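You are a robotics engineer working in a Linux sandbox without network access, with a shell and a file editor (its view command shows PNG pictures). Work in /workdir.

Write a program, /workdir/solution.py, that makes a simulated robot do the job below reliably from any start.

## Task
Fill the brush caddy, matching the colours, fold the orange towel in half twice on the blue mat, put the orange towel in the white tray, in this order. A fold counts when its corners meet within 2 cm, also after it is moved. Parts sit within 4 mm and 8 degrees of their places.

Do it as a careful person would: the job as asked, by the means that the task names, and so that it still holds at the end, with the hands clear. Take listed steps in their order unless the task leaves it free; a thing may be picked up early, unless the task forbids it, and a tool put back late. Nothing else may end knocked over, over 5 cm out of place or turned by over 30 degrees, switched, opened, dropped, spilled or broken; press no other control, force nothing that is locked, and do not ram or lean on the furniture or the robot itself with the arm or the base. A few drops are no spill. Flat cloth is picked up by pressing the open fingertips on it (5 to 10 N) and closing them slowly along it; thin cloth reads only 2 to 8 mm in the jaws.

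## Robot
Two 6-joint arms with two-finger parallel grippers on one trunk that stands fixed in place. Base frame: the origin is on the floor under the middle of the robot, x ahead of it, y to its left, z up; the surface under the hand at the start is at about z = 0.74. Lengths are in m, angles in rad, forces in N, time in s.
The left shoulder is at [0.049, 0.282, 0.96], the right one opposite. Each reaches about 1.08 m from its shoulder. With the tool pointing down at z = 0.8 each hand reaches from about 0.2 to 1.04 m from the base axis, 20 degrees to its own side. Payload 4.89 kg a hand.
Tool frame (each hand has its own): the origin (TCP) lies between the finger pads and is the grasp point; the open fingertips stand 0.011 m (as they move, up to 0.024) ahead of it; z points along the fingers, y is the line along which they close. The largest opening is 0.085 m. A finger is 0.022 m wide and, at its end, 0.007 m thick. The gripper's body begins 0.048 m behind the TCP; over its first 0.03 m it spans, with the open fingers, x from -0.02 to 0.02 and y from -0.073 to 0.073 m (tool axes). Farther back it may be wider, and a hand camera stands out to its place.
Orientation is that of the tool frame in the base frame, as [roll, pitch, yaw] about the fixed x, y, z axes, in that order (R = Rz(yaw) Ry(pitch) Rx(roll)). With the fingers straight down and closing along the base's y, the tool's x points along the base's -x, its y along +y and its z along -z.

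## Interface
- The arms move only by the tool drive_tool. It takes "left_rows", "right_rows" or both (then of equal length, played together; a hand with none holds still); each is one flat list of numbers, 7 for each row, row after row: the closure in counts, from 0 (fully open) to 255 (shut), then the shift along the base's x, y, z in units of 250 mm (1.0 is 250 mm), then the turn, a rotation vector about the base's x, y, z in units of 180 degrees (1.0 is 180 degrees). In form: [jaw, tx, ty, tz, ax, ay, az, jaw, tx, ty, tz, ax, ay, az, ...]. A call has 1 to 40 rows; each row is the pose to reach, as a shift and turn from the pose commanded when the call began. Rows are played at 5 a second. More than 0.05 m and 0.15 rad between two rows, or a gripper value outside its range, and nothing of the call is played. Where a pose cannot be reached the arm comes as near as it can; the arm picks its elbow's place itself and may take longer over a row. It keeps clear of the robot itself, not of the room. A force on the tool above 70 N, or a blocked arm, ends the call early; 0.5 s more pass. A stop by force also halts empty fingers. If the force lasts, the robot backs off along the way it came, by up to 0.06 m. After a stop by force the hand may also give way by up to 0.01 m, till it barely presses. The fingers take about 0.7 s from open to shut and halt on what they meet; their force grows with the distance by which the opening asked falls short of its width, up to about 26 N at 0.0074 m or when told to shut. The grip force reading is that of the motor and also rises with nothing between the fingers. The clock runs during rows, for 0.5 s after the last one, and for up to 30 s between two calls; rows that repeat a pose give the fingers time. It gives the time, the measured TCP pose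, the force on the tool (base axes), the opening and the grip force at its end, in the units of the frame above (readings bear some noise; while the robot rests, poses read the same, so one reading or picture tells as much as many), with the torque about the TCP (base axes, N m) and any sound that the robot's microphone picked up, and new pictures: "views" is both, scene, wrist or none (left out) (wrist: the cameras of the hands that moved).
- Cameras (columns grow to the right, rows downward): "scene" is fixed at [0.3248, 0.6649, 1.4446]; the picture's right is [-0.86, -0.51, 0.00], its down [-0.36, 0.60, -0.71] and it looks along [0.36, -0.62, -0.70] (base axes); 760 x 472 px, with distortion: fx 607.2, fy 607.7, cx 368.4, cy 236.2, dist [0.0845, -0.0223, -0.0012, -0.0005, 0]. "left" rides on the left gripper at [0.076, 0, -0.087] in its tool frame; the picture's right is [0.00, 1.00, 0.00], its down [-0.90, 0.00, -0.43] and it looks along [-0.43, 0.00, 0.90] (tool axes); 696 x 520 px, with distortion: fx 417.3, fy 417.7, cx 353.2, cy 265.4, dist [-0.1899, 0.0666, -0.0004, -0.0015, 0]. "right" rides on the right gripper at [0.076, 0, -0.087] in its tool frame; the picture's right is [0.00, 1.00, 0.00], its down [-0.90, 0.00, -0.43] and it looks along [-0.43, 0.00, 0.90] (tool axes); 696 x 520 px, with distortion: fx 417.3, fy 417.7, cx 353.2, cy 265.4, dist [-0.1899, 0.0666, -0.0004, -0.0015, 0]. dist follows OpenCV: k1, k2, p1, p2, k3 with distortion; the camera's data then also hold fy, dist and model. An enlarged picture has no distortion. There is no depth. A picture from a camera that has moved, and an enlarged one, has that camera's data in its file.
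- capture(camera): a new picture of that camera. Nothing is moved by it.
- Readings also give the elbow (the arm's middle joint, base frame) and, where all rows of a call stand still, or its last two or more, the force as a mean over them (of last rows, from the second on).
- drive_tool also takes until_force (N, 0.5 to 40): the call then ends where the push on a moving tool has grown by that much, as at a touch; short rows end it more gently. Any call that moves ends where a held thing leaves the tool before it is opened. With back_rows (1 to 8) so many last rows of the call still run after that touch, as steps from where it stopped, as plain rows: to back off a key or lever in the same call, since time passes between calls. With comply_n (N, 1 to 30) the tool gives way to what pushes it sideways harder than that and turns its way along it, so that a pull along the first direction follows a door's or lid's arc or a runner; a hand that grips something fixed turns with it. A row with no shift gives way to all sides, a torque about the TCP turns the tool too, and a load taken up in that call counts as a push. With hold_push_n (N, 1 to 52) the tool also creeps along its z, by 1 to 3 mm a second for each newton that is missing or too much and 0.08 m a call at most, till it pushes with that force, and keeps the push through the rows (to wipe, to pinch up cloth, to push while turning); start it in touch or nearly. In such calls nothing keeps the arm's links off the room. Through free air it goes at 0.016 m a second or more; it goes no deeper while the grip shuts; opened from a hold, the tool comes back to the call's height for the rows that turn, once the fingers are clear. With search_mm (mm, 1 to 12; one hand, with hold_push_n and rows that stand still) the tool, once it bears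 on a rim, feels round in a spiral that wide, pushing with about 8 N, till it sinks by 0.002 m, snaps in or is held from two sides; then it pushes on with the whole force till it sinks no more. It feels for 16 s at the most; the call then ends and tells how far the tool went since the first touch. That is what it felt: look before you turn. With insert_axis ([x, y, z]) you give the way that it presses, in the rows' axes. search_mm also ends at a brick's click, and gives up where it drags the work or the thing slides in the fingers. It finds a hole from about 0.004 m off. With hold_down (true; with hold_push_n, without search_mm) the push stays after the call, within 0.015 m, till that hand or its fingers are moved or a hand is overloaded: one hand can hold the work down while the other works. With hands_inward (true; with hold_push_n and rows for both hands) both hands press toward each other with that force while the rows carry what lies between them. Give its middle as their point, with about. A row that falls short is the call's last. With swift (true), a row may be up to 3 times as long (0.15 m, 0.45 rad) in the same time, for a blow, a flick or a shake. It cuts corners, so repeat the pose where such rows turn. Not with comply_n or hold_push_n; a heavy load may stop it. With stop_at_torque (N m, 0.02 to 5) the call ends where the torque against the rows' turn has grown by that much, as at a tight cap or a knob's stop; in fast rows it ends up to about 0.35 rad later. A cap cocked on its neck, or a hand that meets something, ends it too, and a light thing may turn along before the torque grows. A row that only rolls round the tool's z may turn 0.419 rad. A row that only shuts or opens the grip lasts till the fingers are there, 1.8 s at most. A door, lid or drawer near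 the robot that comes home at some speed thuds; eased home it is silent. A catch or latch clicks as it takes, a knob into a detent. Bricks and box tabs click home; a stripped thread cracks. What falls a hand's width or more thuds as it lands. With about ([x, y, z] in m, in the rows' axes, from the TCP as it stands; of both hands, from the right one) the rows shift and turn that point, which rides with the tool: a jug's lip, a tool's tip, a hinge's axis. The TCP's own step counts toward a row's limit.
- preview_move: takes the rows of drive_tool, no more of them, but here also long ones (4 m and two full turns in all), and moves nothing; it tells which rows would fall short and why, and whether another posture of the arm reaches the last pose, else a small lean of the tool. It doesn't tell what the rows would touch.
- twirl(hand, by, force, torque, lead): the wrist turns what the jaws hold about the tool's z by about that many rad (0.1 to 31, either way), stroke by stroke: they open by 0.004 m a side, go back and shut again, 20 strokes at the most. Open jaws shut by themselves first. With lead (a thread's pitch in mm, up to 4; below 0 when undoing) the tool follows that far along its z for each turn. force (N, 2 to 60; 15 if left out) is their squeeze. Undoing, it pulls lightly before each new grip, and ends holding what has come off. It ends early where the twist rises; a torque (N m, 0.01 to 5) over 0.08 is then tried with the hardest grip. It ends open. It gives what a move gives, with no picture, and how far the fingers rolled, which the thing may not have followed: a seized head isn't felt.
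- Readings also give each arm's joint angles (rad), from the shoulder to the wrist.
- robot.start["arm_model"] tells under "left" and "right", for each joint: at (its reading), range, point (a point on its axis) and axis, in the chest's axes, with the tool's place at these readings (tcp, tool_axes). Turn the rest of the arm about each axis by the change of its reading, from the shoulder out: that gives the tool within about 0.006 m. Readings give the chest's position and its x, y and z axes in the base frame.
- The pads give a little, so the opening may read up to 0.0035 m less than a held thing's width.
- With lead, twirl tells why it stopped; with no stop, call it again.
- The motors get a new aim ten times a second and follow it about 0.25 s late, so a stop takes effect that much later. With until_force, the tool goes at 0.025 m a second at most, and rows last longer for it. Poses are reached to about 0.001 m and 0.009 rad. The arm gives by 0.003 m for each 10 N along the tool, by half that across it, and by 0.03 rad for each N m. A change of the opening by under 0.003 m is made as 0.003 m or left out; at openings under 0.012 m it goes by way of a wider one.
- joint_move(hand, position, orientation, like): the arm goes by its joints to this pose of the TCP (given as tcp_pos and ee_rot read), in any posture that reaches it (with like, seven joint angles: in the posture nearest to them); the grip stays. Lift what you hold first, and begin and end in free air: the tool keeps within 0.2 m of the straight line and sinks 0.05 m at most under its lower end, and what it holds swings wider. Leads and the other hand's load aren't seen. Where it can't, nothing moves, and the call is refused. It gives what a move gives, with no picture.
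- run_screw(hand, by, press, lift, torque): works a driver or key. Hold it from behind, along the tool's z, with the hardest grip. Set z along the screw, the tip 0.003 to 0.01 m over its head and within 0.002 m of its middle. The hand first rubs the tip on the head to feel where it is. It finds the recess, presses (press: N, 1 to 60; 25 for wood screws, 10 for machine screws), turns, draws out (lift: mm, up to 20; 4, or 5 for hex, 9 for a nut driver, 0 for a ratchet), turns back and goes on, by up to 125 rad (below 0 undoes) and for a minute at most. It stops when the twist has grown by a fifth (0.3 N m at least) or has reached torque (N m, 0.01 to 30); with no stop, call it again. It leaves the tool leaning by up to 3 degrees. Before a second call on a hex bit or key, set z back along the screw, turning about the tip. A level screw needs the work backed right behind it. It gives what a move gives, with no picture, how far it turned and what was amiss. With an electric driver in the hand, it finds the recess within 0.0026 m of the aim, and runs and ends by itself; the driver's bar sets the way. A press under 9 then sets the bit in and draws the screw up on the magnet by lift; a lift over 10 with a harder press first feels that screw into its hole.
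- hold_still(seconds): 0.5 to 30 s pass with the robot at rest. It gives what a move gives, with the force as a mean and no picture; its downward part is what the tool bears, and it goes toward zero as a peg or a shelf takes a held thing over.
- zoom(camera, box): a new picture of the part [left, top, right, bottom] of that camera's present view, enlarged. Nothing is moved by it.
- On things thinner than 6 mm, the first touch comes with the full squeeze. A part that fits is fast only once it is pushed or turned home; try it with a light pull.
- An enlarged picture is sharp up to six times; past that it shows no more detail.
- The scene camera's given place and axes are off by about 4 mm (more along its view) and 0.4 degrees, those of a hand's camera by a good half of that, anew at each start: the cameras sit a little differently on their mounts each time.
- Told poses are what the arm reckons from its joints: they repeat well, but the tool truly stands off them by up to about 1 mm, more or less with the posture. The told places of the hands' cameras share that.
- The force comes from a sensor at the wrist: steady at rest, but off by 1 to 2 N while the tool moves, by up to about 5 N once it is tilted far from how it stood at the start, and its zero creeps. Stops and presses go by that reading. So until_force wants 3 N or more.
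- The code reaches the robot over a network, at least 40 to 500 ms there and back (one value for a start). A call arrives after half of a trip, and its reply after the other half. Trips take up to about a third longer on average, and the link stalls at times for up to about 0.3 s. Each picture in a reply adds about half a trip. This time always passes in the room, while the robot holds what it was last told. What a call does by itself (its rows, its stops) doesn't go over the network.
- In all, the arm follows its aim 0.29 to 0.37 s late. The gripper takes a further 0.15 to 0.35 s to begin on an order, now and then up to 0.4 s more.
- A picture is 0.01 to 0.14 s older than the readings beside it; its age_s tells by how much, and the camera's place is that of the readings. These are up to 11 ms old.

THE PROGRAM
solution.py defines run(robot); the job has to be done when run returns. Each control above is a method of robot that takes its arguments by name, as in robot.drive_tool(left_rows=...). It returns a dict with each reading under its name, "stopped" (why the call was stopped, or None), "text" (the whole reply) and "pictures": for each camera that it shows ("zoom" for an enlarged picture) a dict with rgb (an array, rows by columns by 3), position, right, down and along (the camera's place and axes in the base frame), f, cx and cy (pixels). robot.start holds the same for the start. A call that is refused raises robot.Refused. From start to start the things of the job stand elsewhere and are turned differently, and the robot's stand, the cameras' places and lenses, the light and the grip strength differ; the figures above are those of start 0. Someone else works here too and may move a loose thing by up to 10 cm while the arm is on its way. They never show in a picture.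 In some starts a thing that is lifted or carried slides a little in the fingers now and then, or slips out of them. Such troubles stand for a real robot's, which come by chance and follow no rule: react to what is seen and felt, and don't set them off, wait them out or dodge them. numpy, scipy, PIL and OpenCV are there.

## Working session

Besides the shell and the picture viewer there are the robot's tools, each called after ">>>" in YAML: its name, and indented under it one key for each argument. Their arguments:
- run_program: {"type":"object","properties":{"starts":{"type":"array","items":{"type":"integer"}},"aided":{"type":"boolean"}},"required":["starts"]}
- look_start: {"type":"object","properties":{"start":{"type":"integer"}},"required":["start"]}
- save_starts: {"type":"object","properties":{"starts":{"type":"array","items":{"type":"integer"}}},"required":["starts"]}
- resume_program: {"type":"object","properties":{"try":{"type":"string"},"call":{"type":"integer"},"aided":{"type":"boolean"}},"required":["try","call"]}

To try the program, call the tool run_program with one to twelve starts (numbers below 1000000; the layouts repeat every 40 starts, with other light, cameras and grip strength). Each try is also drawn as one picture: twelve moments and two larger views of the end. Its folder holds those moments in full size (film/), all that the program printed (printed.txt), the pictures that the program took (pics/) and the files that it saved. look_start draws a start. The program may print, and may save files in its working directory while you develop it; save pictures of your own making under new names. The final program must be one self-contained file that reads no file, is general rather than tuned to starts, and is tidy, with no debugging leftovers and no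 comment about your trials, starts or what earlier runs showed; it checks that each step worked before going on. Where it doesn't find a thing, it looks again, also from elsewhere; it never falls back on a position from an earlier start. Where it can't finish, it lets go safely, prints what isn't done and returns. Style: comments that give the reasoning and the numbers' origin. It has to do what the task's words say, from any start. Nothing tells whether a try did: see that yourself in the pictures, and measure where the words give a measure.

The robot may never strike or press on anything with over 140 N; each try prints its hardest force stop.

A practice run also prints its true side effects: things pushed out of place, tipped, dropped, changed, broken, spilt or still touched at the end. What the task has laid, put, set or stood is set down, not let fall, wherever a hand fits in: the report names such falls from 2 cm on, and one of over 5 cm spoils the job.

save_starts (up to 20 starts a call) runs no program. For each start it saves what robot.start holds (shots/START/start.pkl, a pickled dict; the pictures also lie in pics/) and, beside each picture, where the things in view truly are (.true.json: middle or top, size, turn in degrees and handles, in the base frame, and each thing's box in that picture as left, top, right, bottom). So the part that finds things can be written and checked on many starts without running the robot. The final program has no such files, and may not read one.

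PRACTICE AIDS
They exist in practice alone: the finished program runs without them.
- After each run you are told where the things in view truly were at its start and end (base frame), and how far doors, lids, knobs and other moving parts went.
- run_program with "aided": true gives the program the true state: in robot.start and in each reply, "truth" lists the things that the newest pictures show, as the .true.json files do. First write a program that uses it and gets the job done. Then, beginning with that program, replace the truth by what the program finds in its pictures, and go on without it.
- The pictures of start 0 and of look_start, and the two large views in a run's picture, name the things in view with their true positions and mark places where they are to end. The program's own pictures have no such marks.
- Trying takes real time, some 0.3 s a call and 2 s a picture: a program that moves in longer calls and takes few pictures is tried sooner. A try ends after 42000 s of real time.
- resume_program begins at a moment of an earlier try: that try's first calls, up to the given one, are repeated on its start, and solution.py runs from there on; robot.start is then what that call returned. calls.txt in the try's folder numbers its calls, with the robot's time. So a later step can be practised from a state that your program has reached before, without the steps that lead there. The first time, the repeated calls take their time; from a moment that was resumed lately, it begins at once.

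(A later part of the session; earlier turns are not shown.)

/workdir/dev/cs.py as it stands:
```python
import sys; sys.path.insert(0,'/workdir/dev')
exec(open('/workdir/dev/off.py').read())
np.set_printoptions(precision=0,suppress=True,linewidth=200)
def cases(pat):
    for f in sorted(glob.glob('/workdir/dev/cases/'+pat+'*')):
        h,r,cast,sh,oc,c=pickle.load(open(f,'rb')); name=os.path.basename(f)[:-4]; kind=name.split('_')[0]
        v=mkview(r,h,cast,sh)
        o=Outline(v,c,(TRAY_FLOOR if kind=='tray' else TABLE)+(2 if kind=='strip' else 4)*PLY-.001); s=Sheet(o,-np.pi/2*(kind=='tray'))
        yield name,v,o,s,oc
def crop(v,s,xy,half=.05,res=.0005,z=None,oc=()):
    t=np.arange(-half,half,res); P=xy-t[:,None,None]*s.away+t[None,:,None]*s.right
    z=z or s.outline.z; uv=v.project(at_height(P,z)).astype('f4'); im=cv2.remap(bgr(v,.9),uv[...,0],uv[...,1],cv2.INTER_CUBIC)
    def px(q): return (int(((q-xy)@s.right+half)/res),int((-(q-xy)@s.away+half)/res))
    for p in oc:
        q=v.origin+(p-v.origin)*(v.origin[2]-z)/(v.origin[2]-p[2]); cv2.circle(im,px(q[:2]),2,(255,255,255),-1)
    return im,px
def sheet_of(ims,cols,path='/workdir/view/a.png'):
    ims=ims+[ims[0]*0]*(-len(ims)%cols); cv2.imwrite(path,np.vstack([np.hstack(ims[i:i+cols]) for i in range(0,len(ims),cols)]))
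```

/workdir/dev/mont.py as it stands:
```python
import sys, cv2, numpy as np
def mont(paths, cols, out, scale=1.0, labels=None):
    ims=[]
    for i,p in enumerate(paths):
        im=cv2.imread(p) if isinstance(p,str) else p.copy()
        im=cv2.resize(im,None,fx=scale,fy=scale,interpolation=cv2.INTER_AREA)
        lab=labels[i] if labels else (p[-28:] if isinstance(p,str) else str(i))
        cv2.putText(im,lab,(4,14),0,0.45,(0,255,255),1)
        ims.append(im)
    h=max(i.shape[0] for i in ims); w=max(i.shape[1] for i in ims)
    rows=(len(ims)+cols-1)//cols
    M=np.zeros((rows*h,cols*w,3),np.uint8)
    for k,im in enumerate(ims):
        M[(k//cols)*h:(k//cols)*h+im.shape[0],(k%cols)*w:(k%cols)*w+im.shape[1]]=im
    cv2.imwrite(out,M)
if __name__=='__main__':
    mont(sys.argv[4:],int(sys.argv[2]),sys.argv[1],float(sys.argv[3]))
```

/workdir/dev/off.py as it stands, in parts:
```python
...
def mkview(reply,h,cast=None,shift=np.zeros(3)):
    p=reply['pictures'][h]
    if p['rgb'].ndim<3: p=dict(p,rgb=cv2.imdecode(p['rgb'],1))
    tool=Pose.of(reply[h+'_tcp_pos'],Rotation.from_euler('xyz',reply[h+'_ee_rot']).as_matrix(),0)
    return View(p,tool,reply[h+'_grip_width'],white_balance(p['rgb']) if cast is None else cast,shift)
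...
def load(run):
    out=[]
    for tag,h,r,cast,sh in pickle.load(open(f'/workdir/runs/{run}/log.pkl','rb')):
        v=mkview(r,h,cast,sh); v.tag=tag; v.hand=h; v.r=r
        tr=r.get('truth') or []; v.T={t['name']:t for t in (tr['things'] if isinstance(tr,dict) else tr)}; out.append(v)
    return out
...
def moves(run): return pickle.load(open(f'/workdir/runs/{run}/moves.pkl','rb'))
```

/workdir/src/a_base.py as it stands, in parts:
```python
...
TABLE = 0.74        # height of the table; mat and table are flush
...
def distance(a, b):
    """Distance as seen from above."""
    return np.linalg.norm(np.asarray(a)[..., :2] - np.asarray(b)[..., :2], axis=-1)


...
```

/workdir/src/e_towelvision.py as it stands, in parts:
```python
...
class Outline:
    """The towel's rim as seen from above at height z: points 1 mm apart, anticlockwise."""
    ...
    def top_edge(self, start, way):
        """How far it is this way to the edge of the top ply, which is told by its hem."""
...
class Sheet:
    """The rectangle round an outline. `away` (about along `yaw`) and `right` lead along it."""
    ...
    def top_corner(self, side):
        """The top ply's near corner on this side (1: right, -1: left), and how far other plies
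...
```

>>> run_program:
  starts: [238,239,244,245,251,259,261,264]
  aided: true

```text
start 238: the program ran to its end; ended at 441 s after 168 calls; force stops 0; side effects: none; picture: runs/087_start238/film.png
truly, at the start (base frame, m): brush caddy middle [0.893, 0.123, 0.758], turned -23.0 degrees; red dauber brush middle [0.89, 0.334, 0.784], turned -108.0 degrees; green dauber brush middle [0.786, 0.319, 0.784], turned 120.0 degrees; yellow dauber brush middle [0.709, 0.168, 0.784], turned -170.0 degrees; black dauber brush middle [0.632, 0.277, 0.784], turned 101.0 degrees; teal bottle middle [0.704, 0.418, 0.79], turned -168.0 degrees; purple bottle middle [0.632, 0.188, 0.79], turned 67.0 degrees; orange towel middle [0.842, -0.17, 0.759], its own corners [[0.775, -0.082, 0.743], [0.769, -0.203, 0.743], [0.857, -0.317, 0.743], [0.821, -0.081, 0.77]], 30% lying open; blue mat top [0.795, -0.13, 0.74], turned 90.0 degrees; tray top [0.755, -0.48, 0.744], turned -90.0 degrees; white tray middle [0.755, -0.48, 0.755], turned -90.0 degrees
truly, at the end (base frame, m): brush caddy middle [0.893, 0.123, 0.758], turned -23.0 degrees; red dauber brush middle [0.83, 0.118, 0.792], turned -123.0 degrees; green dauber brush middle [0.881, 0.097, 0.792], turned 108.0 degrees; yellow dauber brush middle [0.934, 0.075, 0.792], turned -170.0 degrees; black dauber brush middle [0.904, 0.149, 0.792], turned 178.0 degrees; teal bottle middle [0.851, 0.17, 0.798], turned -145.0 degrees; purple bottle middle [0.955, 0.126, 0.798], turned 36.0 degrees; orange towel middle [0.75, -0.469, 0.755], its own corners [[0.679, -0.407, 0.769], [0.665, -0.406, 0.755], [0.668, -0.399, 0.749], [0.678, -0.399, 0.747]], 26% lying open; blue mat top [0.795, -0.13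, 0.74], turned 90.0 degrees; tray top [0.755, -0.48, 0.744], turned -90.0 degrees; white tray middle [0.755, -0.48, 0.755], turned -90.0 degrees
t233 open 0.3 156x244 0.74 | shove [-0.04  0.04] t251 open 0.32 166x250 0.73 | spread 1 2  t313 open 0.98 315x318 0.96 | t352 f1 (-2,-13)(0,-3) | t395 f2 | mat true -1,11 -9,6 -9,4 max 11 est 0,12 -6,5 -6,3 max 12 | t437 f2 | TRAY true -2,14 -9,10 -8,0 max 15 est 0,14 -9,8 -9,-1 max 17 | Done: the caddy is filled and the folded towel lies in the tray.

start 239: the program ran to its end; ended at 443 s after 182 calls; force stops 0; side effects: none; picture: runs/087_start239/film.png
truly, at the start (base frame, m): brush caddy middle [0.698, 0.349, 0.758], turned -102.0 degrees; red dauber brush middle [0.752, 0.157, 0.784], turned -114.0 degrees; green dauber brush middle [0.586, 0.423, 0.784], turned 20.0 degrees; yellow dauber brush middle [0.521, 0.172, 0.784], turned -1.0 degrees; black dauber brush middle [0.891, 0.156, 0.784], turned -12.0 degrees; teal bottle middle [0.488, 0.222, 0.79], turned -80.0 degrees; purple bottle middle [0.586, 0.197, 0.79], turned 145.0 degrees; orange towel middle [0.726, -0.098, 0.759], its own corners [[0.626, -0.046, 0.743], [0.67, -0.156, 0.743], [0.799, -0.223, 0.743], [0.674, -0.029, 0.773]], 30% lying open; blue mat top [0.695, -0.08, 0.74], turned 90.0 degrees; tray top [0.655, -0.43, 0.744], turned -90.0 degrees
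truly, at the end (base frame, m): brush caddy middle [0.698, 0.352, 0.758], turned -102.0 degrees; red dauber brush middle [0.682, 0.413, 0.792], turned -94.0 degrees; green dauber brush middle [0.67, 0.358, 0.792], turned 71.0 degrees; yellow dauber brush middle [0.659, 0.303, 0.792], turned -29.0 degrees; black dauber brush middle [0.725, 0.346, 0.792], turned -1.0 degrees; teal bottle middle [0.737, 0.402, 0.798], turned -23.0 degrees; purple bottle middle [0.715, 0.292, 0.798], turned -150.0 degrees; orange towel middle [0.654, -0.422, 0.755], its own corners [[0.586, -0.354, 0.77], [0.571, -0.355, 0.755], [0.575, -0.352, 0.748], [0.586, -0.35, 0.747]], 27% lying open; blue mat top [0.695, -0.08, 0.74], turned 90.0 degrees; tray top [0.655, -0.43, 0.744], turned -90.0 degrees; white tray middle [0.655, -0.43, 0.755], turned -90.0 degrees
the yellow brush doesn't go into its hole; looking again
t277 open 0.3 156x243 0.75 | spread 1 2  t330 open 1.0 316x316 0.98 | t364 f1 (0,-16)(2,-1) | t401 f2 | mat true 0,12 -4,8 -5,7 max 12 est 0,14 -6,7 -6,5 max 14 | t439 f2 | TRAY true 0,15 -3,11 -4,0 max 16 est 0,14 -4,11 -4,2 max 14 | Done: the caddy is filled and the folded towel lies in the tray.

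start 244: the program ran to its end; ended at 969 s after 370 calls; force stops 0; side effects: none; picture: runs/087_start244/film.png
truly, at the start (base frame, m): brush caddy middle [0.892, 0.18, 0.758], turned -20.0 degrees; red dauber brush middle [0.756, 0.215, 0.784], turned -160.0 degrees; green dauber brush middle [0.618, 0.156, 0.784], turned -6.0 degrees; yellow dauber brush middle [0.723, 0.348, 0.784], turned -140.0 degrees; black dauber brush middle [0.544, 0.223, 0.784], turned 27.0 degrees; teal bottle middle [0.68, 0.15, 0.79], turned -64.0 degrees; purple bottle middle [0.555, 0.157, 0.79], turned -133.0 degrees; orange towel middle [0.819, -0.118, 0.76], its own corners [[0.731, -0.054, 0.743], [0.759, -0.169, 0.743], [0.885, -0.251, 0.743], [0.773, -0.044, 0.778]], 30% lying open; blue mat top [0.745, -0.08, 0.74], turned 90.0 degrees; tray top [0.705, -0.43, 0.744], turned -90.0 degrees; white tray middle [0.705, -0.43, 0.755], turned -90.0 degrees
truly, at the end (base frame, m): brush caddy middle [0.892, 0.18, 0.758], turned -20.0 degrees; red dauber brush middle [0.83, 0.173, 0.792], turned -161.0 degrees; green dauber brush middle [0.883, 0.153, 0.792], turned -38.0 degrees; yellow dauber brush middle [0.936, 0.135, 0.792], turned -153.0 degrees; black dauber brush middle [0.902, 0.207, 0.792], turned 52.0 degrees; teal bottle middle [0.849, 0.225, 0.798], turned -106.0 degrees; purple bottle middle [0.954, 0.187, 0.798], turned -92.0 degrees; orange towel middle [0.702, -0.425, 0.758], its own corners [[0.622, -0.348, 0.749], [0.648, -0.35, 0.762], [0.638, -0.345, 0.769], [0.629, -0.351, 0.747]], 27% lying open; blue mat top [0.745, -0.08, 0.74], turned 90.0 degrees; tray top [0.705, -0.43, 0.744], turned -90.0 degrees; white tray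 middle [0.705, -0.43, 0.755], turned -90.0 degrees
stopped in row 6 (left hand): the held thing left the tool; the commanded pose is now the measured one; looking again
t273 open 0.3 152x246 0.76 | shove [-0.02  0.02] t290 open 0.31 166x251 0.72 | spread 1 2  t351 open 0.97 316x317 0.95 | spread 1 2  t409 open 1.0 319x318 0.98 | t448 f1 (-3,-8)(-4,2) | the towel's rim doesn't show where it should; looking again
t488 f1 (1,-13)(-3,2) 162x172 0.93 | the folded towel is out of shape; opening the towel again
t493 open 0.27 164x175 0.93 | hang 2 peel1+ t532 open 0.27 173x195 0.78 | spread 0? 3  the hands would meet; looking again
t576 open 0.22 163x163 0.83 | hang None t614 open 0.24 229x134 0.75 | hang None t654 open 0.24 250x117 0.80 | spread 2? 3  t718 open 0.51 300x269 0.64 | spread 2 3? far t779 open 0.8 314x316 0.78 | spread 2 3 far t840 open 1.0 320x318 0.96 | t880 f1 (6,-23)(-2,4) | t922 f2 | mat true 2,-8 -3,12 -1,15 max 23 est 0,11 1,14 1,12 max 14 | t964 f2 | TRAY true 5,-10 3,16 6,9 max 26 est 0,15 5,15 5,6 max 16 | Done: the caddy is filled and the folded towel lies in the tray.

start 245: the program ran to its end; ended at 367 s after 161 calls; force stops 0; side effects: none; picture: runs/087_start245/film.png
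truly, at the start (base frame, m): brush caddy middle [0.619, 0.237, 0.758], turned 161.0 degrees; red dauber brush middle [0.337, 0.174, 0.784], turned 90.0 degrees; green dauber brush middle [0.332, 0.395, 0.784], turned 32.0 degrees; yellow dauber brush middle [0.317, 0.294, 0.784], turned -145.0 degrees; black dauber brush middle [0.37, 0.295, 0.784], turned 169.0 degrees; teal bottle middle [0.471, 0.207, 0.79], turned 152.0 degrees; purple bottle middle [0.48, 0.282, 0.79], turned 33.0 degrees; orange towel middle [0.509, -0.048, 0.759], its own corners [[0.408, 0.007, 0.743], [0.447, -0.106, 0.743], [0.57, -0.175, 0.743], [0.481, -0.026, 0.786]], 34% lying open; blue mat top [0.495, -0.08, 0.74], turned 90.0 degrees; tray top [0.455, -0.43, 0.744], turned -90.0 degrees
truly, at the end (base frame, m): brush caddy middle [0.619, 0.236, 0.758], turned 161.0 degrees; red dauber brush middle [0.682, 0.244, 0.792], turned 116.0 degrees; green dauber brush middle [0.628, 0.262, 0.792], turned 22.0 degrees; yellow dauber brush middle [0.576, 0.281, 0.792], turned -134.0 degrees; black dauber brush middle [0.609, 0.209, 0.792], turned 90.0 degrees; teal bottle middle [0.663, 0.19, 0.798], turned -131.0 degrees; purple bottle middle [0.558, 0.227, 0.798], turned 76.0 degrees; orange towel middle [0.449, -0.424, 0.755], its own corners [[0.382, -0.354, 0.769], [0.37, -0.351, 0.753], [0.373, -0.353, 0.748], [0.384, -0.353, 0.747]], 26% lying open; blue mat top [0.495, -0.08, 0.74], turned 90.0 degrees; tray top [0.455, -0.43, 0.744], turned -90.0 degrees; white tray middle [0.455, -0.43, 0.755], turned -90.0 degrees
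t204 open 0.34 234x163 0.86 | spread 1 2  t256 open 0.99 318x316 0.96 | t290 f1 (-1,-19)(2,-4) | t326 f2 | mat true -3,8 -5,4 -6,0 max 9 est 0,12 -5,0 -5,-2 max 15 | t363 f2 | TRAY true -3,12 -1,9 -1,-2 max 14 est 0,12 -2,8 -2,-1 max 13 | Done: the caddy is filled and the folded towel lies in the tray.

start 251: the program ran to its end; ended at 463 s after 185 calls; force stops 0; side effects: none; picture: runs/087_start251/film.png
truly, at the start (base frame, m): brush caddy middle [0.644, -0.057, 0.758], turned -92.0 degrees; red dauber brush middle [0.762, -0.047, 0.784], turned -76.0 degrees; green dauber brush middle [0.549, -0.017, 0.784], turned 162.0 degrees; yellow dauber brush middle [0.483, -0.036, 0.784], turned 123.0 degrees; black dauber brush middle [0.425, 0.015, 0.784], turned -81.0 degrees; teal bottle middle [0.48, -0.108, 0.79], turned 13.0 degrees; purple bottle middle [0.411, -0.113, 0.79], turned 130.0 degrees; orange towel middle [0.657, -0.364, 0.761], its own corners [[0.581, -0.29, 0.743], [0.593, -0.407, 0.743], [0.685, -0.491, 0.744], [0.615, -0.305, 0.784]], 27% lying open; blue mat top [0.595, -0.38, 0.74], turned 90.0 degrees; tray top [0.555, -0.73, 0.744], turned -90.0 degrees; white tray middle [0.555, -0.73, 0.755], turned -90.0 degrees
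truly, at the end (base frame, m): brush caddy middle [0.644, -0.057, 0.758], turned -92.0 degrees; red dauber brush middle [0.619, 0.0, 0.792], turned -80.0 degrees; green dauber brush middle [0.616, -0.056, 0.792], turned 118.0 degrees; yellow dauber brush middle [0.614, -0.113, 0.792], turned 109.0 degrees; black dauber brush middle [0.673, -0.058, 0.792], turned -79.0 degrees; teal bottle middle [0.675, -0.001, 0.798], turned 18.0 degrees; purple bottle middle [0.671, -0.113, 0.798], turned 151.0 degrees; orange towel middle [0.545, -0.719, 0.755], its own corners [[0.48, -0.65, 0.768], [0.467, -0.646, 0.755], [0.471, -0.643, 0.75], [0.479, -0.647, 0.747]], 26% lying open; blue mat top [0.595, -0.38, 0.74], turned 90.0 degrees; tray top [0.555, -0.73, 0.744], turned -90.0 degrees; white tray middle [0.555, -0.73, 0.755], turned -90.0 degrees
stopped in row 5 (left hand): the held thing left the tool; the commanded pose is now the measured one; looking again
the black brush is not where it was seen before; looking again
t270 open 0.27 153x223 0.76 | shove [-0.06  0.08] t288 open 0.3 160x235 0.75 | spread 1 2  t344 open 0.99 319x316 0.96 | t381 f1 (-3,-13)(-1,1) | t420 f2 | mat true -2,15 -11,6 -9,6 max 15 est 0,17 -8,8 -8,6 max 17 | t458 f2 | TRAY true -4,13 -7,9 -3,1 max 14 est 0,13 -6,8 -6,-1 max 16 | Done: the caddy is filled and the folded towel lies in the tray.

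start 259: the program ran to its end; ended at 813 s after 310 calls; force stops 0; side effects: none; picture: runs/087_start259/film.png
truly, at the start (base frame, m): brush caddy middle [0.954, 0.263, 0.758], turned -68.0 degrees; red dauber brush middle [0.818, 0.292, 0.784], turned -59.0 degrees; green dauber brush middle [0.653, 0.427, 0.784], turned -142.0 degrees; yellow dauber brush middle [0.579, 0.403, 0.784], turned 146.0 degrees; black dauber brush middle [0.584, 0.178, 0.784], turned -13.0 degrees; teal bottle middle [0.661, 0.302, 0.79], turned -35.0 degrees; purple bottle middle [0.568, 0.121, 0.79], turned 54.0 degrees; orange towel middle [0.828, -0.055, 0.759], its own corners [[0.791, 0.052, 0.743], [0.748, -0.054, 0.743], [0.788, -0.191, 0.743], [0.848, 0.03, 0.769]], 30% lying open; blue mat top [0.795, -0.08, 0.74], turned 90.0 degrees; tray top [0.755, -0.43, 0.744], turned -90.0 degrees; white tray middle [0.755, -0.43, 0.755], turned -90.0 degrees
truly, at the end (base frame, m): brush caddy middle [0.954, 0.263, 0.758], turned -68.0 degrees; red dauber brush middle [0.907, 0.305, 0.792], turned -57.0 degrees; green dauber brush middle [0.927, 0.253, 0.792], turned 178.0 degrees; yellow dauber brush middle [0.948, 0.201, 0.792], turned 94.0 degrees; black dauber brush middle [0.979, 0.274, 0.792], turned 101.0 degrees; teal bottle middle [0.959, 0.326, 0.798], turned -48.0 degrees; purple bottle middle [1.002, 0.222, 0.798], turned 128.0 degrees; orange towel middle [0.752, -0.423, 0.755], its own corners [[0.679, -0.347, 0.747], [0.675, -0.35, 0.77], [0.689, -0.349, 0.77], [0.691, -0.351, 0.747]], 27% lying open; blue mat top [0.795, -0.08, 0.74], turned 90.0 degrees; tray top [0.755, -0.43, 0.744], turned -90.0 degrees; white tray middle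 [0.755, -0.43, 0.755], turned -90.0 degrees
t240 open 0.3 162x239 0.75 | spread 0 2  the hands would meet; looking again
t287 open 0.34 186x250 0.71 | hang None t326 open 0.2 186x160 0.69 | spread 3 2  the hands would meet; looking again
t372 open 0.25 163x207 0.73 | spread 3 2  the hands would meet; looking again
t419 open 0.26 165x222 0.71 | hang None t458 open 0.29 263x158 0.68 | hang None t497 open 0.44 376x177 0.63 | spread X 0 far t558 open 0.44 202x360 0.59 | spread 1 0  t622 open 0.92 316x321 0.88 | spread 1 0  t681 open 1.0 319x317 0.98 | t720 f1 (-3,-10)(1,0) | t765 f2 | mat true -1,12 -9,9 -9,9 max 13 est 0,14 -7,9 -7,7 max 14 | t808 f2 | TRAY true 1,14 -2,10 2,-2 max 16 est 0,14 -2,8 -2,-1 max 14 | Done: the caddy is filled and the folded towel lies in the tray.

start 261: the program ran to its end; ended at 452 s after 185 calls; force stops 0; side effects: none; picture: runs/087_start261/film.png
truly, at the start (base frame, m): brush caddy middle [0.779, 0.148, 0.758], turned 103.0 degrees; red dauber brush middle [0.706, 0.307, 0.784], turned -38.0 degrees; green dauber brush middle [0.575, 0.182, 0.784], turned 166.0 degrees; yellow dauber brush middle [0.718, 0.404, 0.784], turned -123.0 degrees; black dauber brush middle [0.581, 0.421, 0.784], turned 110.0 degrees; teal bottle middle [0.837, 0.325, 0.79], turned -163.0 degrees; purple bottle middle [0.652, 0.151, 0.79], turned 22.0 degrees; orange towel middle [0.832, -0.15, 0.76], its own corners [[0.763, -0.07, 0.743], [0.765, -0.19, 0.743], [0.846, -0.282, 0.743], [0.805, -0.067, 0.774]], 28% lying open; blue mat top [0.795, -0.08, 0.74], turned 90.0 degrees; tray top [0.755, -0.43, 0.744], turned -90.0 degrees; white tray middle [0.755, -0.43, 0.755], turned -90.0 degrees
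truly, at the end (base frame, m): brush caddy middle [0.779, 0.148, 0.758], turned 103.0 degrees; red dauber brush middle [0.818, 0.099, 0.792], turned -51.0 degrees; green dauber brush middle [0.806, 0.154, 0.792], turned 136.0 degrees; yellow dauber brush middle [0.794, 0.209, 0.792], turned -172.0 degrees; black dauber brush middle [0.752, 0.142, 0.792], turned 117.0 degrees; teal bottle middle [0.763, 0.087, 0.798], turned 174.0 degrees; purple bottle middle [0.739, 0.196, 0.798], turned 17.0 degrees; orange towel middle [0.751, -0.421, 0.756], its own corners [[0.687, -0.351, 0.77], [0.672, -0.353, 0.756], [0.673, -0.348, 0.75], [0.681, -0.35, 0.747]], 27% lying open; blue mat top [0.795, -0.08, 0.74], turned 90.0 degrees; tray top [0.755, -0.43, 0.744], turned -90.0 degrees; white tray middle [0.755, -0.43, 0.755], turned -90.0 degrees
t215 open 0.28 153x225 0.78 | shove [-0.03  0.03] t231 open 0.3 169x231 0.74 | spread 1 2  t288 open 1.0 317x318 0.97 | t330 f1 (1,-12)(3,3) | shove [-0.02 -0.02] t345 f1 (0,-12)(3,3) | t388 f2 | mat true 0,13 -6,7 -9,8 max 13 est 0,15 -8,9 -8,7 max 15 | shove [-0.01  0.03] t407 f2 | mat true 0,13 -6,7 -9,9 max 13 est 0,14 -7,9 -7,7 max 14 | t447 f2 | TRAY true 2,15 -3,14 -1,6 max 15 est 0,14 -1,11 -1,2 max 14 | Done: the caddy is filled and the folded towel lies in the tray.

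start 264: the program ran to its end; ended at 407 s after 169 calls; force stops 0; side effects: none; picture: runs/087_start264/film.png
truly, at the start (base frame, m): brush caddy middle [0.658, 0.176, 0.758], turned -158.0 degrees; red dauber brush middle [0.283, 0.305, 0.784], turned 27.0 degrees; green dauber brush middle [0.508, 0.326, 0.784], turned -70.0 degrees; yellow dauber brush middle [0.446, 0.383, 0.784], turned -158.0 degrees; black dauber brush middle [0.469, 0.191, 0.784], turned 98.0 degrees; teal bottle middle [0.341, 0.176, 0.79], turned 31.0 degrees; purple bottle middle [0.407, 0.192, 0.79], turned 118.0 degrees; orange towel middle [0.537, -0.148, 0.759], its own corners [[0.467, -0.062, 0.743], [0.464, -0.181, 0.743], [0.552, -0.294, 0.743], [0.519, -0.065, 0.776]], 31% lying open; blue mat top [0.495, -0.08, 0.74], turned 90.0 degrees; tray top [0.455, -0.43, 0.744], turned -90.0 degrees; white tray middle [0.455, -0.43, 0.755], turned -90.0 degrees
truly, at the end (base frame, m): brush caddy middle [0.658, 0.176, 0.758], turned -158.0 degrees; red dauber brush middle [0.699, 0.223, 0.792], turned 37.0 degrees; green dauber brush middle [0.647, 0.201, 0.792], turned -62.0 degrees; yellow dauber brush middle [0.595, 0.181, 0.792], turned -153.0 degrees; black dauber brush middle [0.668, 0.151, 0.792], turned 64.0 degrees; teal bottle middle [0.72, 0.172, 0.798], turned 41.0 degrees; purple bottle middle [0.616, 0.129, 0.798], turned 130.0 degrees; orange towel middle [0.452, -0.419, 0.755], its own corners [[0.38, -0.355, 0.77], [0.367, -0.358, 0.762], [0.371, -0.349, 0.749], [0.38, -0.348, 0.747]], 26% lying open; blue mat top [0.495, -0.08, 0.74], turned 90.0 degrees; tray top [0.455, -0.43, 0.744], turned -90.0 degrees; white tray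 middle [0.455, -0.43, 0.755], turned -90.0 degrees
t215 open 0.31 157x243 0.77 | shove [-0.01  0.04] t231 open 0.32 175x245 0.72 | spread 1 2  t286 open 0.95 315x319 0.94 | t323 f1 (-1,-14)(1,-2) | t362 f2 | mat true 1,11 -5,6 -6,4 max 11 est 0,13 -5,5 -5,3 max 13 | t402 f2 | TRAY true 2,13 -7,9 -7,-1 max 16 est 0,12 -5,8 -5,-1 max 14 | Done: the caddy is filled and the folded towel lies in the tray.
```

```bash
cd /workdir && cat dev/s59.py; cat > dev/s64.py <<'E'
import sys,pickle,glob
exec(open('solution.py').read().split('import pickle, traceback')[0])
L=pickle.load(open('runs/%s/log.pkl'%sys.argv[1],'rb'))
for i,(tag,h,r,c,s) in enumerate(L):
    if float(sys.argv[2])<r['time_s']<float(sys.argv[3]): print(i,tag,h,round(r['time_s']))
E
python dev/s64.py 087_start244 440 600;python dev/s64.py 087_start244 835 1000
```

```text
exec(open('/workdir/dev/cs.py').read())
ims=[]
for run in sys.argv[1:]:
    L=pickle.load(open(f'runs/{run}/log.pkl','rb'))
    for k,(tag,h,r,cast,sh) in enumerate(L[-2:]):
        v=mkview(r,h,cast,sh); T={t['name']:t for t in (r['truth']['things'] if isinstance(r['truth'],dict) else r['truth'])}
        oc=np.array(T['orange towel']['own_corners']); c=np.array(T['orange towel']['centre'][:2])
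        if k==0:
            o=Outline(v,c,TRAY_FLOOR+.023); s=Sheet(o,-np.pi/2); top=s.top_corner(1)[0]; print(np.degrees(bearing(s.away))+90,1e3*(v.origin[:2]-c))
            im,px=crop(v,s,s.centre,.125,.000625,oc=oc); cv2.circle(im,px(top),2,(0,255,0),-1); ims.append(im)
        else: ims.append(crop(v,s,top,.05,.00025,z=TRAY_FLOOR+.003,oc=oc)[0])
sheet_of(ims,4)
63 sv/survey right 448
64 step/fold_across/outline right 463
65 step/fold_across left 471
66 sv/survey right 486
67 sv/survey right 488
68 sv/survey right 491
69 sv/survey right 493
70 hang_out/aim right 496
71 sv/survey right 528
72 sv/survey right 530
73 sv/survey right 532
74 spread/aim right 538
75 spread/aim left 553
76 spread/aim left 555
77 sv/survey right 574
78 sv/survey right 576
95 sv/survey right 838
96 sv/survey right 840
97 step/fold_over/outline left 844
98 step/fold_over/outline right 844
99 step/fold_over/lower_corners/outline left 863
100 step/fold_over/lower_corners/outline right 863
101 step/fold_over/lower_corners/outline left 868
102 step/fold_over/lower_corners/outline right 868
103 sv/survey right 880
104 step/fold_across/outline right 894
105 step/fold_across left 902
106 sv/survey right 922
107 is_neat/pc/packet_corners right 925
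108 sv/survey right 964
109 is_neat/pc/packet_corners right 967
```

```bash
cd /workdir && cat dev/cs.py; cat > dev/s65.py <<'E'
import sys,pickle,cv2,numpy as np
L=pickle.load(open('runs/%s/log.pkl'%sys.argv[1],'rb'))
ims=[]
for i in map(int,sys.argv[2:]):
    tag,h,r,c,s=L[i]; im=cv2.imdecode(r['pictures'][h]['rgb'],1)[...,::-1].copy(); cv2.putText(im,'%d %s'%(i,tag),(5,20),0,.6,(255,255,255),2); ims.append(im)
ims+= [ims[0]*0]*(-len(ims)%2)
cv2.imwrite('view/a.png',np.vstack([np.hstack(ims[i:i+2]) for i in range(0,len(ims),2)]))
E
python dev/s65.py 087_start244 64 65 103 106
```

```text
import sys; sys.path.insert(0,'/workdir/dev')
exec(open('/workdir/dev/off.py').read())
np.set_printoptions(precision=0,suppress=True,linewidth=200)
def cases(pat):
    for f in sorted(glob.glob('/workdir/dev/cases/'+pat+'*')):
        h,r,cast,sh,oc,c=pickle.load(open(f,'rb')); name=os.path.basename(f)[:-4]; kind=name.split('_')[0]
        v=mkview(r,h,cast,sh)
        o=Outline(v,c,(TRAY_FLOOR if kind=='tray' else TABLE)+(2 if kind=='strip' else 4)*PLY-.001); s=Sheet(o,-np.pi/2*(kind=='tray'))
        yield name,v,o,s,oc
def crop(v,s,xy,half=.05,res=.0005,z=None,oc=()):
    t=np.arange(-half,half,res); P=xy-t[:,None,None]*s.away+t[None,:,None]*s.right
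    z=z or s.outline.z; uv=v.project(at_height(P,z)).astype('f4'); im=cv2.remap(bgr(v,.9),uv[...,0],uv[...,1],cv2.INTER_CUBIC)
    def px(q): return (int(((q-xy)@s.right+half)/res),int((-(q-xy)@s.away+half)/res))
    for p in oc:
        q=v.origin+(p-v.origin)*(v.origin[2]-z)/(v.origin[2]-p[2]); cv2.circle(im,px(q[:2]),2,(255,255,255),-1)
    return im,px
def sheet_of(ims,cols,path='/workdir/view/a.png'):
    ims=ims+[ims[0]*0]*(-len(ims)%cols); cv2.imwrite(path,np.vstack([np.hstack(ims[i:i+cols]) for i in range(0,len(ims),cols)]))
```

View /workdir/view/a.png

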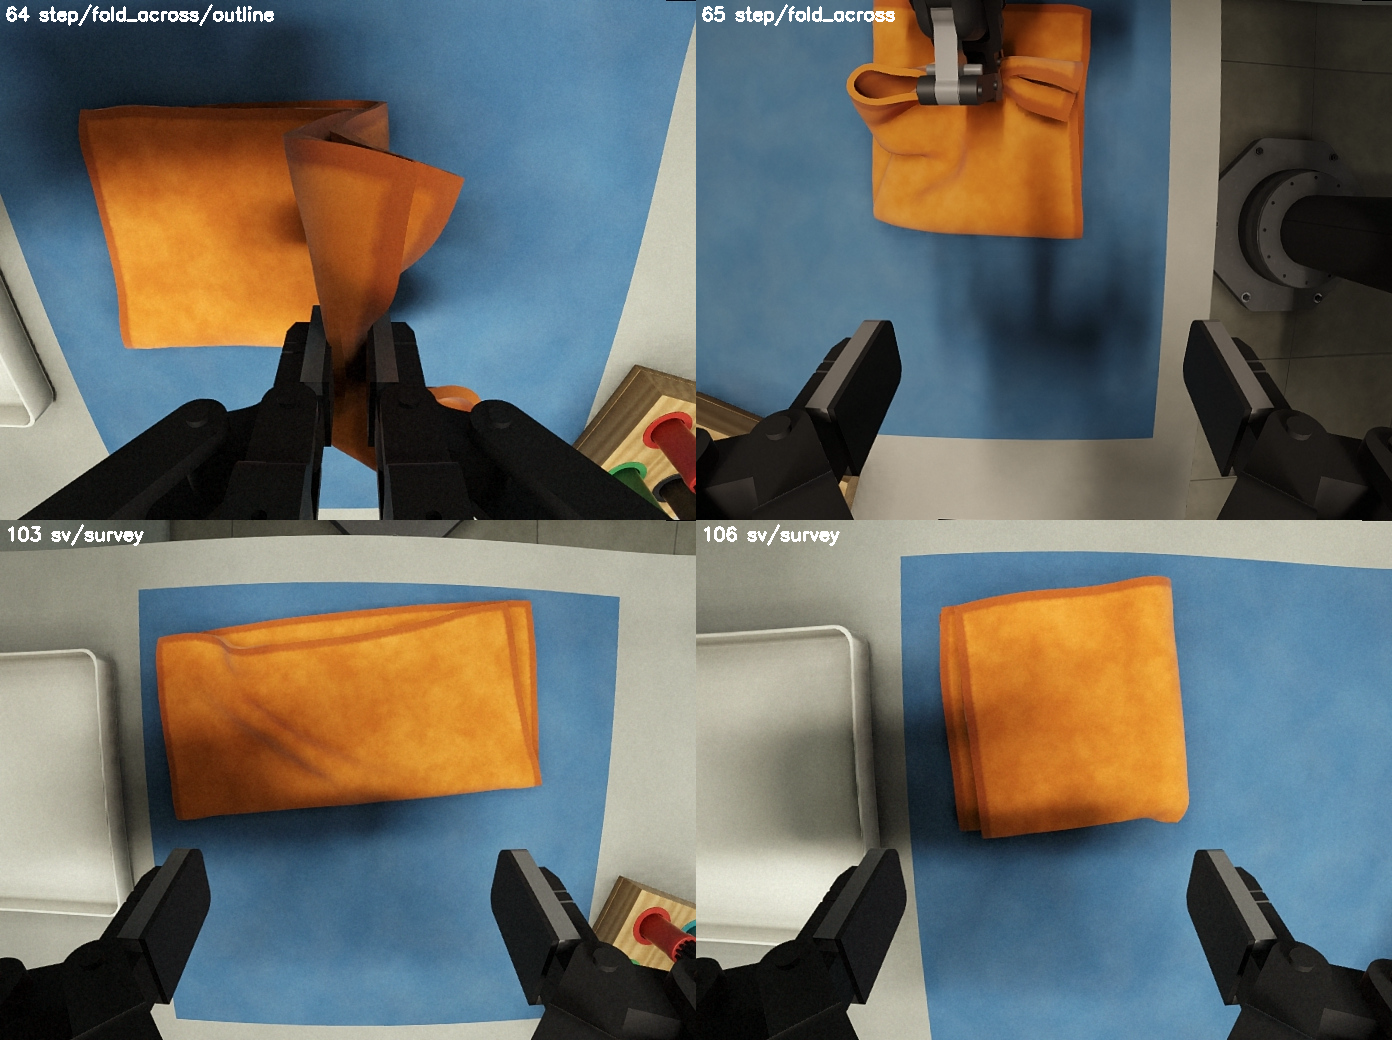

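```bash
cd /workdir && cat dev/off.py | head -20; cat > dev/s66.py <<'E'
exec(open('/workdir/dev/cs.py').read())
for f in sorted(sum([glob.glob(f'runs/{p}*/log.pkl') for p in sys.argv[1:]],[])):
    L=pickle.load(open(f,'rb')); run=f.split('/')[1]
    for k,(tag,h,r,cast,sh) in enumerate(L):
        if 'survey' not in tag or h!='right' or (k+1<len(L) and 'survey' in L[k+1][0] and L[k+1][2]['time_s']-r['time_s']<4): continue
        T={t['name']:t for t in (r['truth']['things'] if isinstance(r['truth'],dict) else r['truth'])}
        if 'orange towel' not in T: continue
        oc=np.array(T['orange towel']['own_corners']); c=np.array(T['orange towel']['centre'][:2])
        d=np.sort(spatial.distance.pdist(oc[:,:2]))
        if d[-1]<.05: print('   packet %.0f'%(d[-1]*1e3),end=''); continue
        if not(d[1]<.045 and d[2]>.25): continue
        v=mkview(r,h,cast,sh); o=Outline(v,c,TABLE+.011); s=Sheet(o)
        try:
            R,Lf=s.top_corner(1),s.top_corner(-1)
            sag=[]
            for t in (.25,.5,.75):
                p=R[0]+t*(Lf[0]-R[0]); sag.append(0.05-o.top_edge(p+.05*s.away,-s.away))
            print('\n',run,k,'len %.0f'%(1e3*distance(R[0],Lf[0])),'near',1e3*np.array([Lf[1],R[1]]),'side',1e3*np.array([Lf[2],R[2]]),'sag',1e3*np.array(sag),end='')
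        except Failed as e: print('\n',run,k,e,end='')
E
python dev/s66.py 087 078 069
```

```text
import sys,glob,pickle,json,time
sys.path.insert(0,'/workdir/dev')
from geo import truth,start
from mont import mont
import os
for f in sorted(glob.glob('/workdir/src/*.py')): exec(compile(open(f).read(),f,'exec'))
np.set_printoptions(precision=4,suppress=True,linewidth=200)
def mkview(reply,h,cast=None,shift=np.zeros(3)):
    p=reply['pictures'][h]
    if p['rgb'].ndim<3: p=dict(p,rgb=cv2.imdecode(p['rgb'],1))
    tool=Pose.of(reply[h+'_tcp_pos'],Rotation.from_euler('xyz',reply[h+'_ee_rot']).as_matrix(),0)
    return View(p,tool,reply[h+'_grip_width'],white_balance(p['rgb']) if cast is None else cast,shift)
def bgr(v,g=1.): return (np.clip(v.rgb[...,::-1]/255,0,1)**g*255).astype(np.uint8).copy()
def calview(reply,h,cast=None):
    v=mkview(reply,h,cast); sh,sure=camera_shift(v); v=mkview(reply,h,cast,sh); v.sh=sh; v.sure=sure; return v
def tname(p): return p.name.replace('brush','dauber brush')
def load(run):
    out=[]
    for tag,h,r,cast,sh in pickle.load(open(f'/workdir/runs/{run}/log.pkl','rb')):
        v=mkview(r,h,cast,sh); v.tag=tag; v.hand=h; v.r=r

 069_start125 54 len 310 near [-0.  1.] side [8. 2.] sag [6. 9. 4.]   packet 18
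 069_start125 83 len 303 near [10. 12.] side [18.  2.] sag [11. 14.  8.]   packet 16   packet 22
 069_start125 109 len 307 near [-1.  0.] side [12.  1.] sag [2. 7. 6.]   packet 10   packet 21
 069_start125 147 len 305 near [ 0. -0.] side [16.  0.] sag [2. 6. 1.]   packet 12   packet 18
 069_start127 50 len 314 near [-0. -0.] side [9. 2.] sag [4. 6. 3.]   packet 9   packet 17
 069_start127 78 len 318 near [-1.  1.] side [6. 2.] sag [3. 4. 3.]   packet 12   packet 18
 069_start127 90 a corner of the towel is tucked under
 069_start127 108 a corner of the towel is tucked under   packet 12   packet 12
 069_start142 52 len 312 near [ 0. -0.] side [7. 2.] sag [3. 5. 3.]   packet 15   packet 14
 069_start142 63 a corner of the towel is tucked under
 069_start142 85 a corner of the towel is tucked under   packet 40   packet 40   packet 29
 069_start158 77 len 311 near [ 1. -0.] side [10.  2.] sag [3. 5. 2.]   packet 12   packet 12
 069_start158 106 len 306 near [-0.  1.] side [5. 3.] sag [ 7. 10.  6.]   packet 19
 069_start158 132 len 308 near [-0.  1.] side [6. 2.] sag [4. 7. 5.]   packet 18   packet 21
 069_start171 52 len 308 near [0. 0.] side [12.  3.] sag [4. 5. 2.]   packet 13   packet 14
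 069_start171 91 len 309 near [-0.  0.] side [14.  2.] sag [3. 7. 5.]   packet 10   packet 14
 069_start171 119 len 307 near [ 0. -0.] side [14.  0.] sag [3. 8. 5.]   packet 12   packet 21
 069_start171 145 len 310 near [-1.  1.] side [7. 1.] sag [3. 3. 1.]   packet 23
 069_start171 165 len 308 near [-0. -0.] side [13.  2.] sag [1. 4. 3.]   packet 12   packet 12
 069_start178 52 len 310 near [-0. -0.] side [10.  2.] sag [5. 7. 4.]   packet 14   packet 18
 069_start178 79 len 303 near [3. 2.] side [13.  2.] sag [8. 9. 5.]   packet 17
 069_start178 117 len 311 near [0. 0.] side [7. 1.] sag [3. 7. 4.]   packet 24
 069_start178 149 len 313 near [-0.  1.] side [3. 2.] sag [3. 5. 3.]
 069_start178 192 len 312 near [ 0. -0.] side [12.  1.] sag [1. 5. 4.]   packet 13
 078_start180 56 len 309 near [0. 0.] side [5. 0.] sag [4. 6. 4.]   packet 17   packet 19
 078_start181 52 len 310 near [0. 0.] side [10.  2.] sag [5. 6. 3.]
 078_start181 53 len 311 near [-0.  1.] side [9. 3.] sag [2. 3. 2.]   packet 13   packet 13   packet 13
 078_start181 88 len 309 near [-0. -0.] side [7. 2.] sag [5. 8. 5.]
 078_start181 89 len 312 near [-0.  0.] side [7. 2.] sag [1. 4. 3.]   packet 13   packet 14
 078_start182 50 len 308 near [0. 0.] side [7. 2.] sag [4. 7. 4.]   packet 14   packet 14
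 078_start184 53 len 312 near [0. 0.] side [12.  2.] sag [4. 5. 2.]   packet 12   packet 12
 078_start184 75 len 308 near [1. 0.] side [10.  1.] sag [1. 4. 7.]   packet 14   packet 24
 078_start185 62 len 310 near [-0.  1.] side [10.  2.] sag [6. 8. 4.]   packet 10   packet 14
 078_start191 52 len 303 near [-0.  0.] side [14.  1.] sag [3. 6. 3.]   packet 8   packet 15
 078_start198 61 len 308 near [-0.  0.] side [8. 2.] sag [4. 6. 3.]   packet 21   packet 19
 078_start199 93 a corner of the towel is tucked under
 078_start199 106 len 309 near [-0. -0.] side [9. 1.] sag [5. 7. 4.]   packet 14   packet 13
 087_start238 52 len 313 near [-0.  1.] side [7. 2.] sag [4. 6. 2.]   packet 11   packet 15
 087_start239 58 len 311 near [ 0. -0.] side [9. 1.] sag [4. 4. 1.]   packet 12   packet 16
 087_start244 63 len 313 near [-0.  0.] side [5. 2.] sag [4. 5. 3.]   packet 27   packet 27
 087_start244 103 len 297 near [3. 0.] side [20.  2.] sag [19. 18. 11.]   packet 23   packet 26
 087_start245 50 len 311 near [0. 0.] side [12.  2.] sag [4. 4. 1.]   packet 9   packet 14
 087_start251 64 len 310 near [-0.  0.] side [8. 2.] sag [4. 7. 4.]   packet 15   packet 14
 087_start259 79 len 311 near [-0.  0.] side [7. 2.] sag [4. 6. 3.]   packet 13   packet 16
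 087_start261 55 len 308 near [-1.  2.] side [6. 2.] sag [3. 5. 3.]
 087_start261 56 len 311 near [-0.  1.] side [7. 3.] sag [1. 3. 2.]   packet 13   packet 13   packet 15
 087_start264 53 len 311 near [-1.  0.] side [8. 2.] sag [4. 6. 2.]   packet 11   packet 16
```

```bash
cd /workdir && cat > dev/s67.py <<'E'
import sys,pickle,numpy as np
np.set_printoptions(precision=3,suppress=True,linewidth=200)
M=pickle.load(open('runs/%s/moves.pkl'%sys.argv[1],'rb'))
for tag,g,r in M:
    if any(float(a)<r['time_s']<float(b) for a,b in zip(sys.argv[2::2],sys.argv[3::2])): print('%.0f'%r['time_s'],tag[-24:],{h[0]:p for h,p in g.items()}.__repr__().replace('array',''),'L',np.array(r['left_tcp_pos']),'%.1f'%r['left_ee_rot'][2],'R',np.array(r['right_tcp_pos']),'%.1f'%r['right_ee_rot'][2])
E
python dev/s67.py 087_start259 240 275 326 360; python dev/s64.py 087_start259 230 560
```

```text
240 survey {'r': ([ 0.832, -0.093,  1.017])} L [0.63 0.28 1.05] -3.1 R [ 0.832 -0.094  1.017] -3.1
244 open_out/sp/spread {'r': ([ 0.63, -0.34,  1.05])} L [0.63 0.28 1.05] -3.1 R [ 0.63 -0.34  1.05] 3.1
246 aim {'l': ([0.822, 0.04 , 0.892])} L [0.822 0.041 0.892] 2.8 R [ 0.63 -0.34  1.05] 3.1
249 sp/spread/take_top/pinch {'l': ([0.787, 0.033, 0.789])} L [0.787 0.033 0.789] 3.0 R [ 0.63 -0.34  1.05] 3.1
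251 sp/spread/take_top/pinch {'l': ([0.787, 0.033, 0.766])} L [0.787 0.032 0.768] 3.0 R [ 0.63 -0.34  1.05] 3.1
253 ad/take_top/pinch/gather {'l': None} L [0.787 0.032 0.767] 3.0 R [ 0.63 -0.34  1.05] 3.1
256 ad/take_top/pinch/gather {'l': ([0.785, 0.02 , 0.767])} L [0.785 0.021 0.771] 3.0 R [ 0.63 -0.34  1.05] 3.1
257 ad/take_top/pinch/gather {'l': ([0.785, 0.021, 0.791])} L [0.784 0.021 0.787] 3.0 R [ 0.63 -0.34  1.05] 3.1
259 open_out/sp/spread {'l': ([0.792, 0.031, 0.854])} L [0.791 0.031 0.855] 2.8 R [ 0.63 -0.34  1.05] 3.1
261 aim {'r': ([ 0.83 , -0.218,  0.888])} L [0.792 0.031 0.855] 2.8 R [ 0.83  -0.217  0.888] 2.5
264 sp/spread/take_top/pinch {'r': ([ 0.799, -0.174,  0.789])} L [0.791 0.031 0.855] 2.8 R [ 0.799 -0.175  0.789] 2.5
266 sp/spread/take_top/pinch {'r': ([ 0.799, -0.174,  0.766])} L [0.791 0.031 0.854] 2.8 R [ 0.799 -0.175  0.766] 2.5
268 ad/take_top/pinch/gather {'r': None} L [0.791 0.031 0.855] 2.8 R [ 0.8   -0.173  0.762] 2.5
270 ad/take_top/pinch/gather {'r': ([ 0.807, -0.163,  0.762])} L [0.791 0.031 0.855] 2.8 R [ 0.807 -0.165  0.767] 2.5
272 ad/take_top/pinch/gather {'r': ([ 0.807, -0.165,  0.787])} L [0.791 0.031 0.854] 2.8 R [ 0.806 -0.165  0.783] 2.5
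329 open_out/sp/spread {'r': ([ 0.63, -0.34,  1.05])} L [0.63 0.28 1.05] 3.1 R [ 0.63 -0.34  1.05] 3.1
332 aim {'l': ([0.622, 0.126, 0.888])} L [0.622 0.125 0.889] -1.8 R [ 0.63 -0.34  1.05] 3.1
335 sp/spread/take_top/pinch {'l': ([0.626, 0.07 , 0.789])} L [0.627 0.07  0.789] -1.9 R [ 0.63 -0.34  1.05] 3.1
337 sp/spread/take_top/pinch {'l': ([0.626, 0.07 , 0.766])} L [0.627 0.07  0.77 ] -1.9 R [ 0.63 -0.34  1.05] 3.1
339 ad/take_top/pinch/gather {'l': None} L [0.627 0.07  0.769] -1.9 R [ 0.63 -0.34  1.05] 3.1
342 ad/take_top/pinch/gather {'l': ([0.639, 0.066, 0.769])} L [0.638 0.067 0.773] -1.9 R [ 0.63 -0.34  1.05] 3.1
343 ad/take_top/pinch/gather {'l': ([0.638, 0.067, 0.793])} L [0.638 0.066 0.79 ] -1.9 R [ 0.63 -0.34  1.05] 3.1
345 open_out/sp/spread {'l': ([0.616, 0.115, 0.854])} L [0.616 0.116 0.855] -1.8 R [ 0.63 -0.34  1.05] 3.1
348 aim {'r': ([ 0.619, -0.124,  0.888])} L [0.616 0.116 0.855] -1.8 R [ 0.618 -0.124  0.889] 2.7
350 sp/spread/take_top/pinch {'r': ([ 0.605, -0.076,  0.789])} L [0.616 0.115 0.855] -1.8 R [ 0.605 -0.076  0.789] 3.0
353 sp/spread/take_top/pinch {'r': ([ 0.605, -0.076,  0.766])} L [0.616 0.115 0.855] -1.8 R [ 0.606 -0.076  0.774] 3.0
354 ad/take_top/pinch/gather {'r': None} L [0.616 0.115 0.855] -1.8 R [ 0.606 -0.076  0.772] 3.0
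357 ad/take_top/pinch/gather {'r': ([ 0.607, -0.064,  0.772])} L [0.616 0.115 0.855] -1.8 R [ 0.607 -0.064  0.773] 3.0
359 ad/take_top/pinch/gather {'r': ([ 0.607, -0.064,  0.793])} L [0.616 0.115 0.855] -1.8 R [ 0.607 -0.064  0.791] 3.0
37 step/look_for_tray right 234
38 sv/survey right 238
39 sv/survey right 240
40 spread/aim left 246
41 spread/aim right 261
42 sv/survey right 285
43 sv/survey right 287
44 sv/survey right 322
45 sv/survey right 324
46 sv/survey right 326
47 spread/aim left 332
48 spread/aim right 348
49 sv/survey right 370
50 sv/survey right 372
51 spread/aim left 378
52 spread/aim right 394
53 sv/survey right 417
54 sv/survey right 419
55 sv/survey right 454
56 sv/survey right 456
57 sv/survey right 458
58 sv/survey right 493
59 sv/survey right 495
60 sv/survey right 497
61 spread/aim left 503
62 spread/aim right 519
63 sv/survey right 556
64 sv/survey right 558
```

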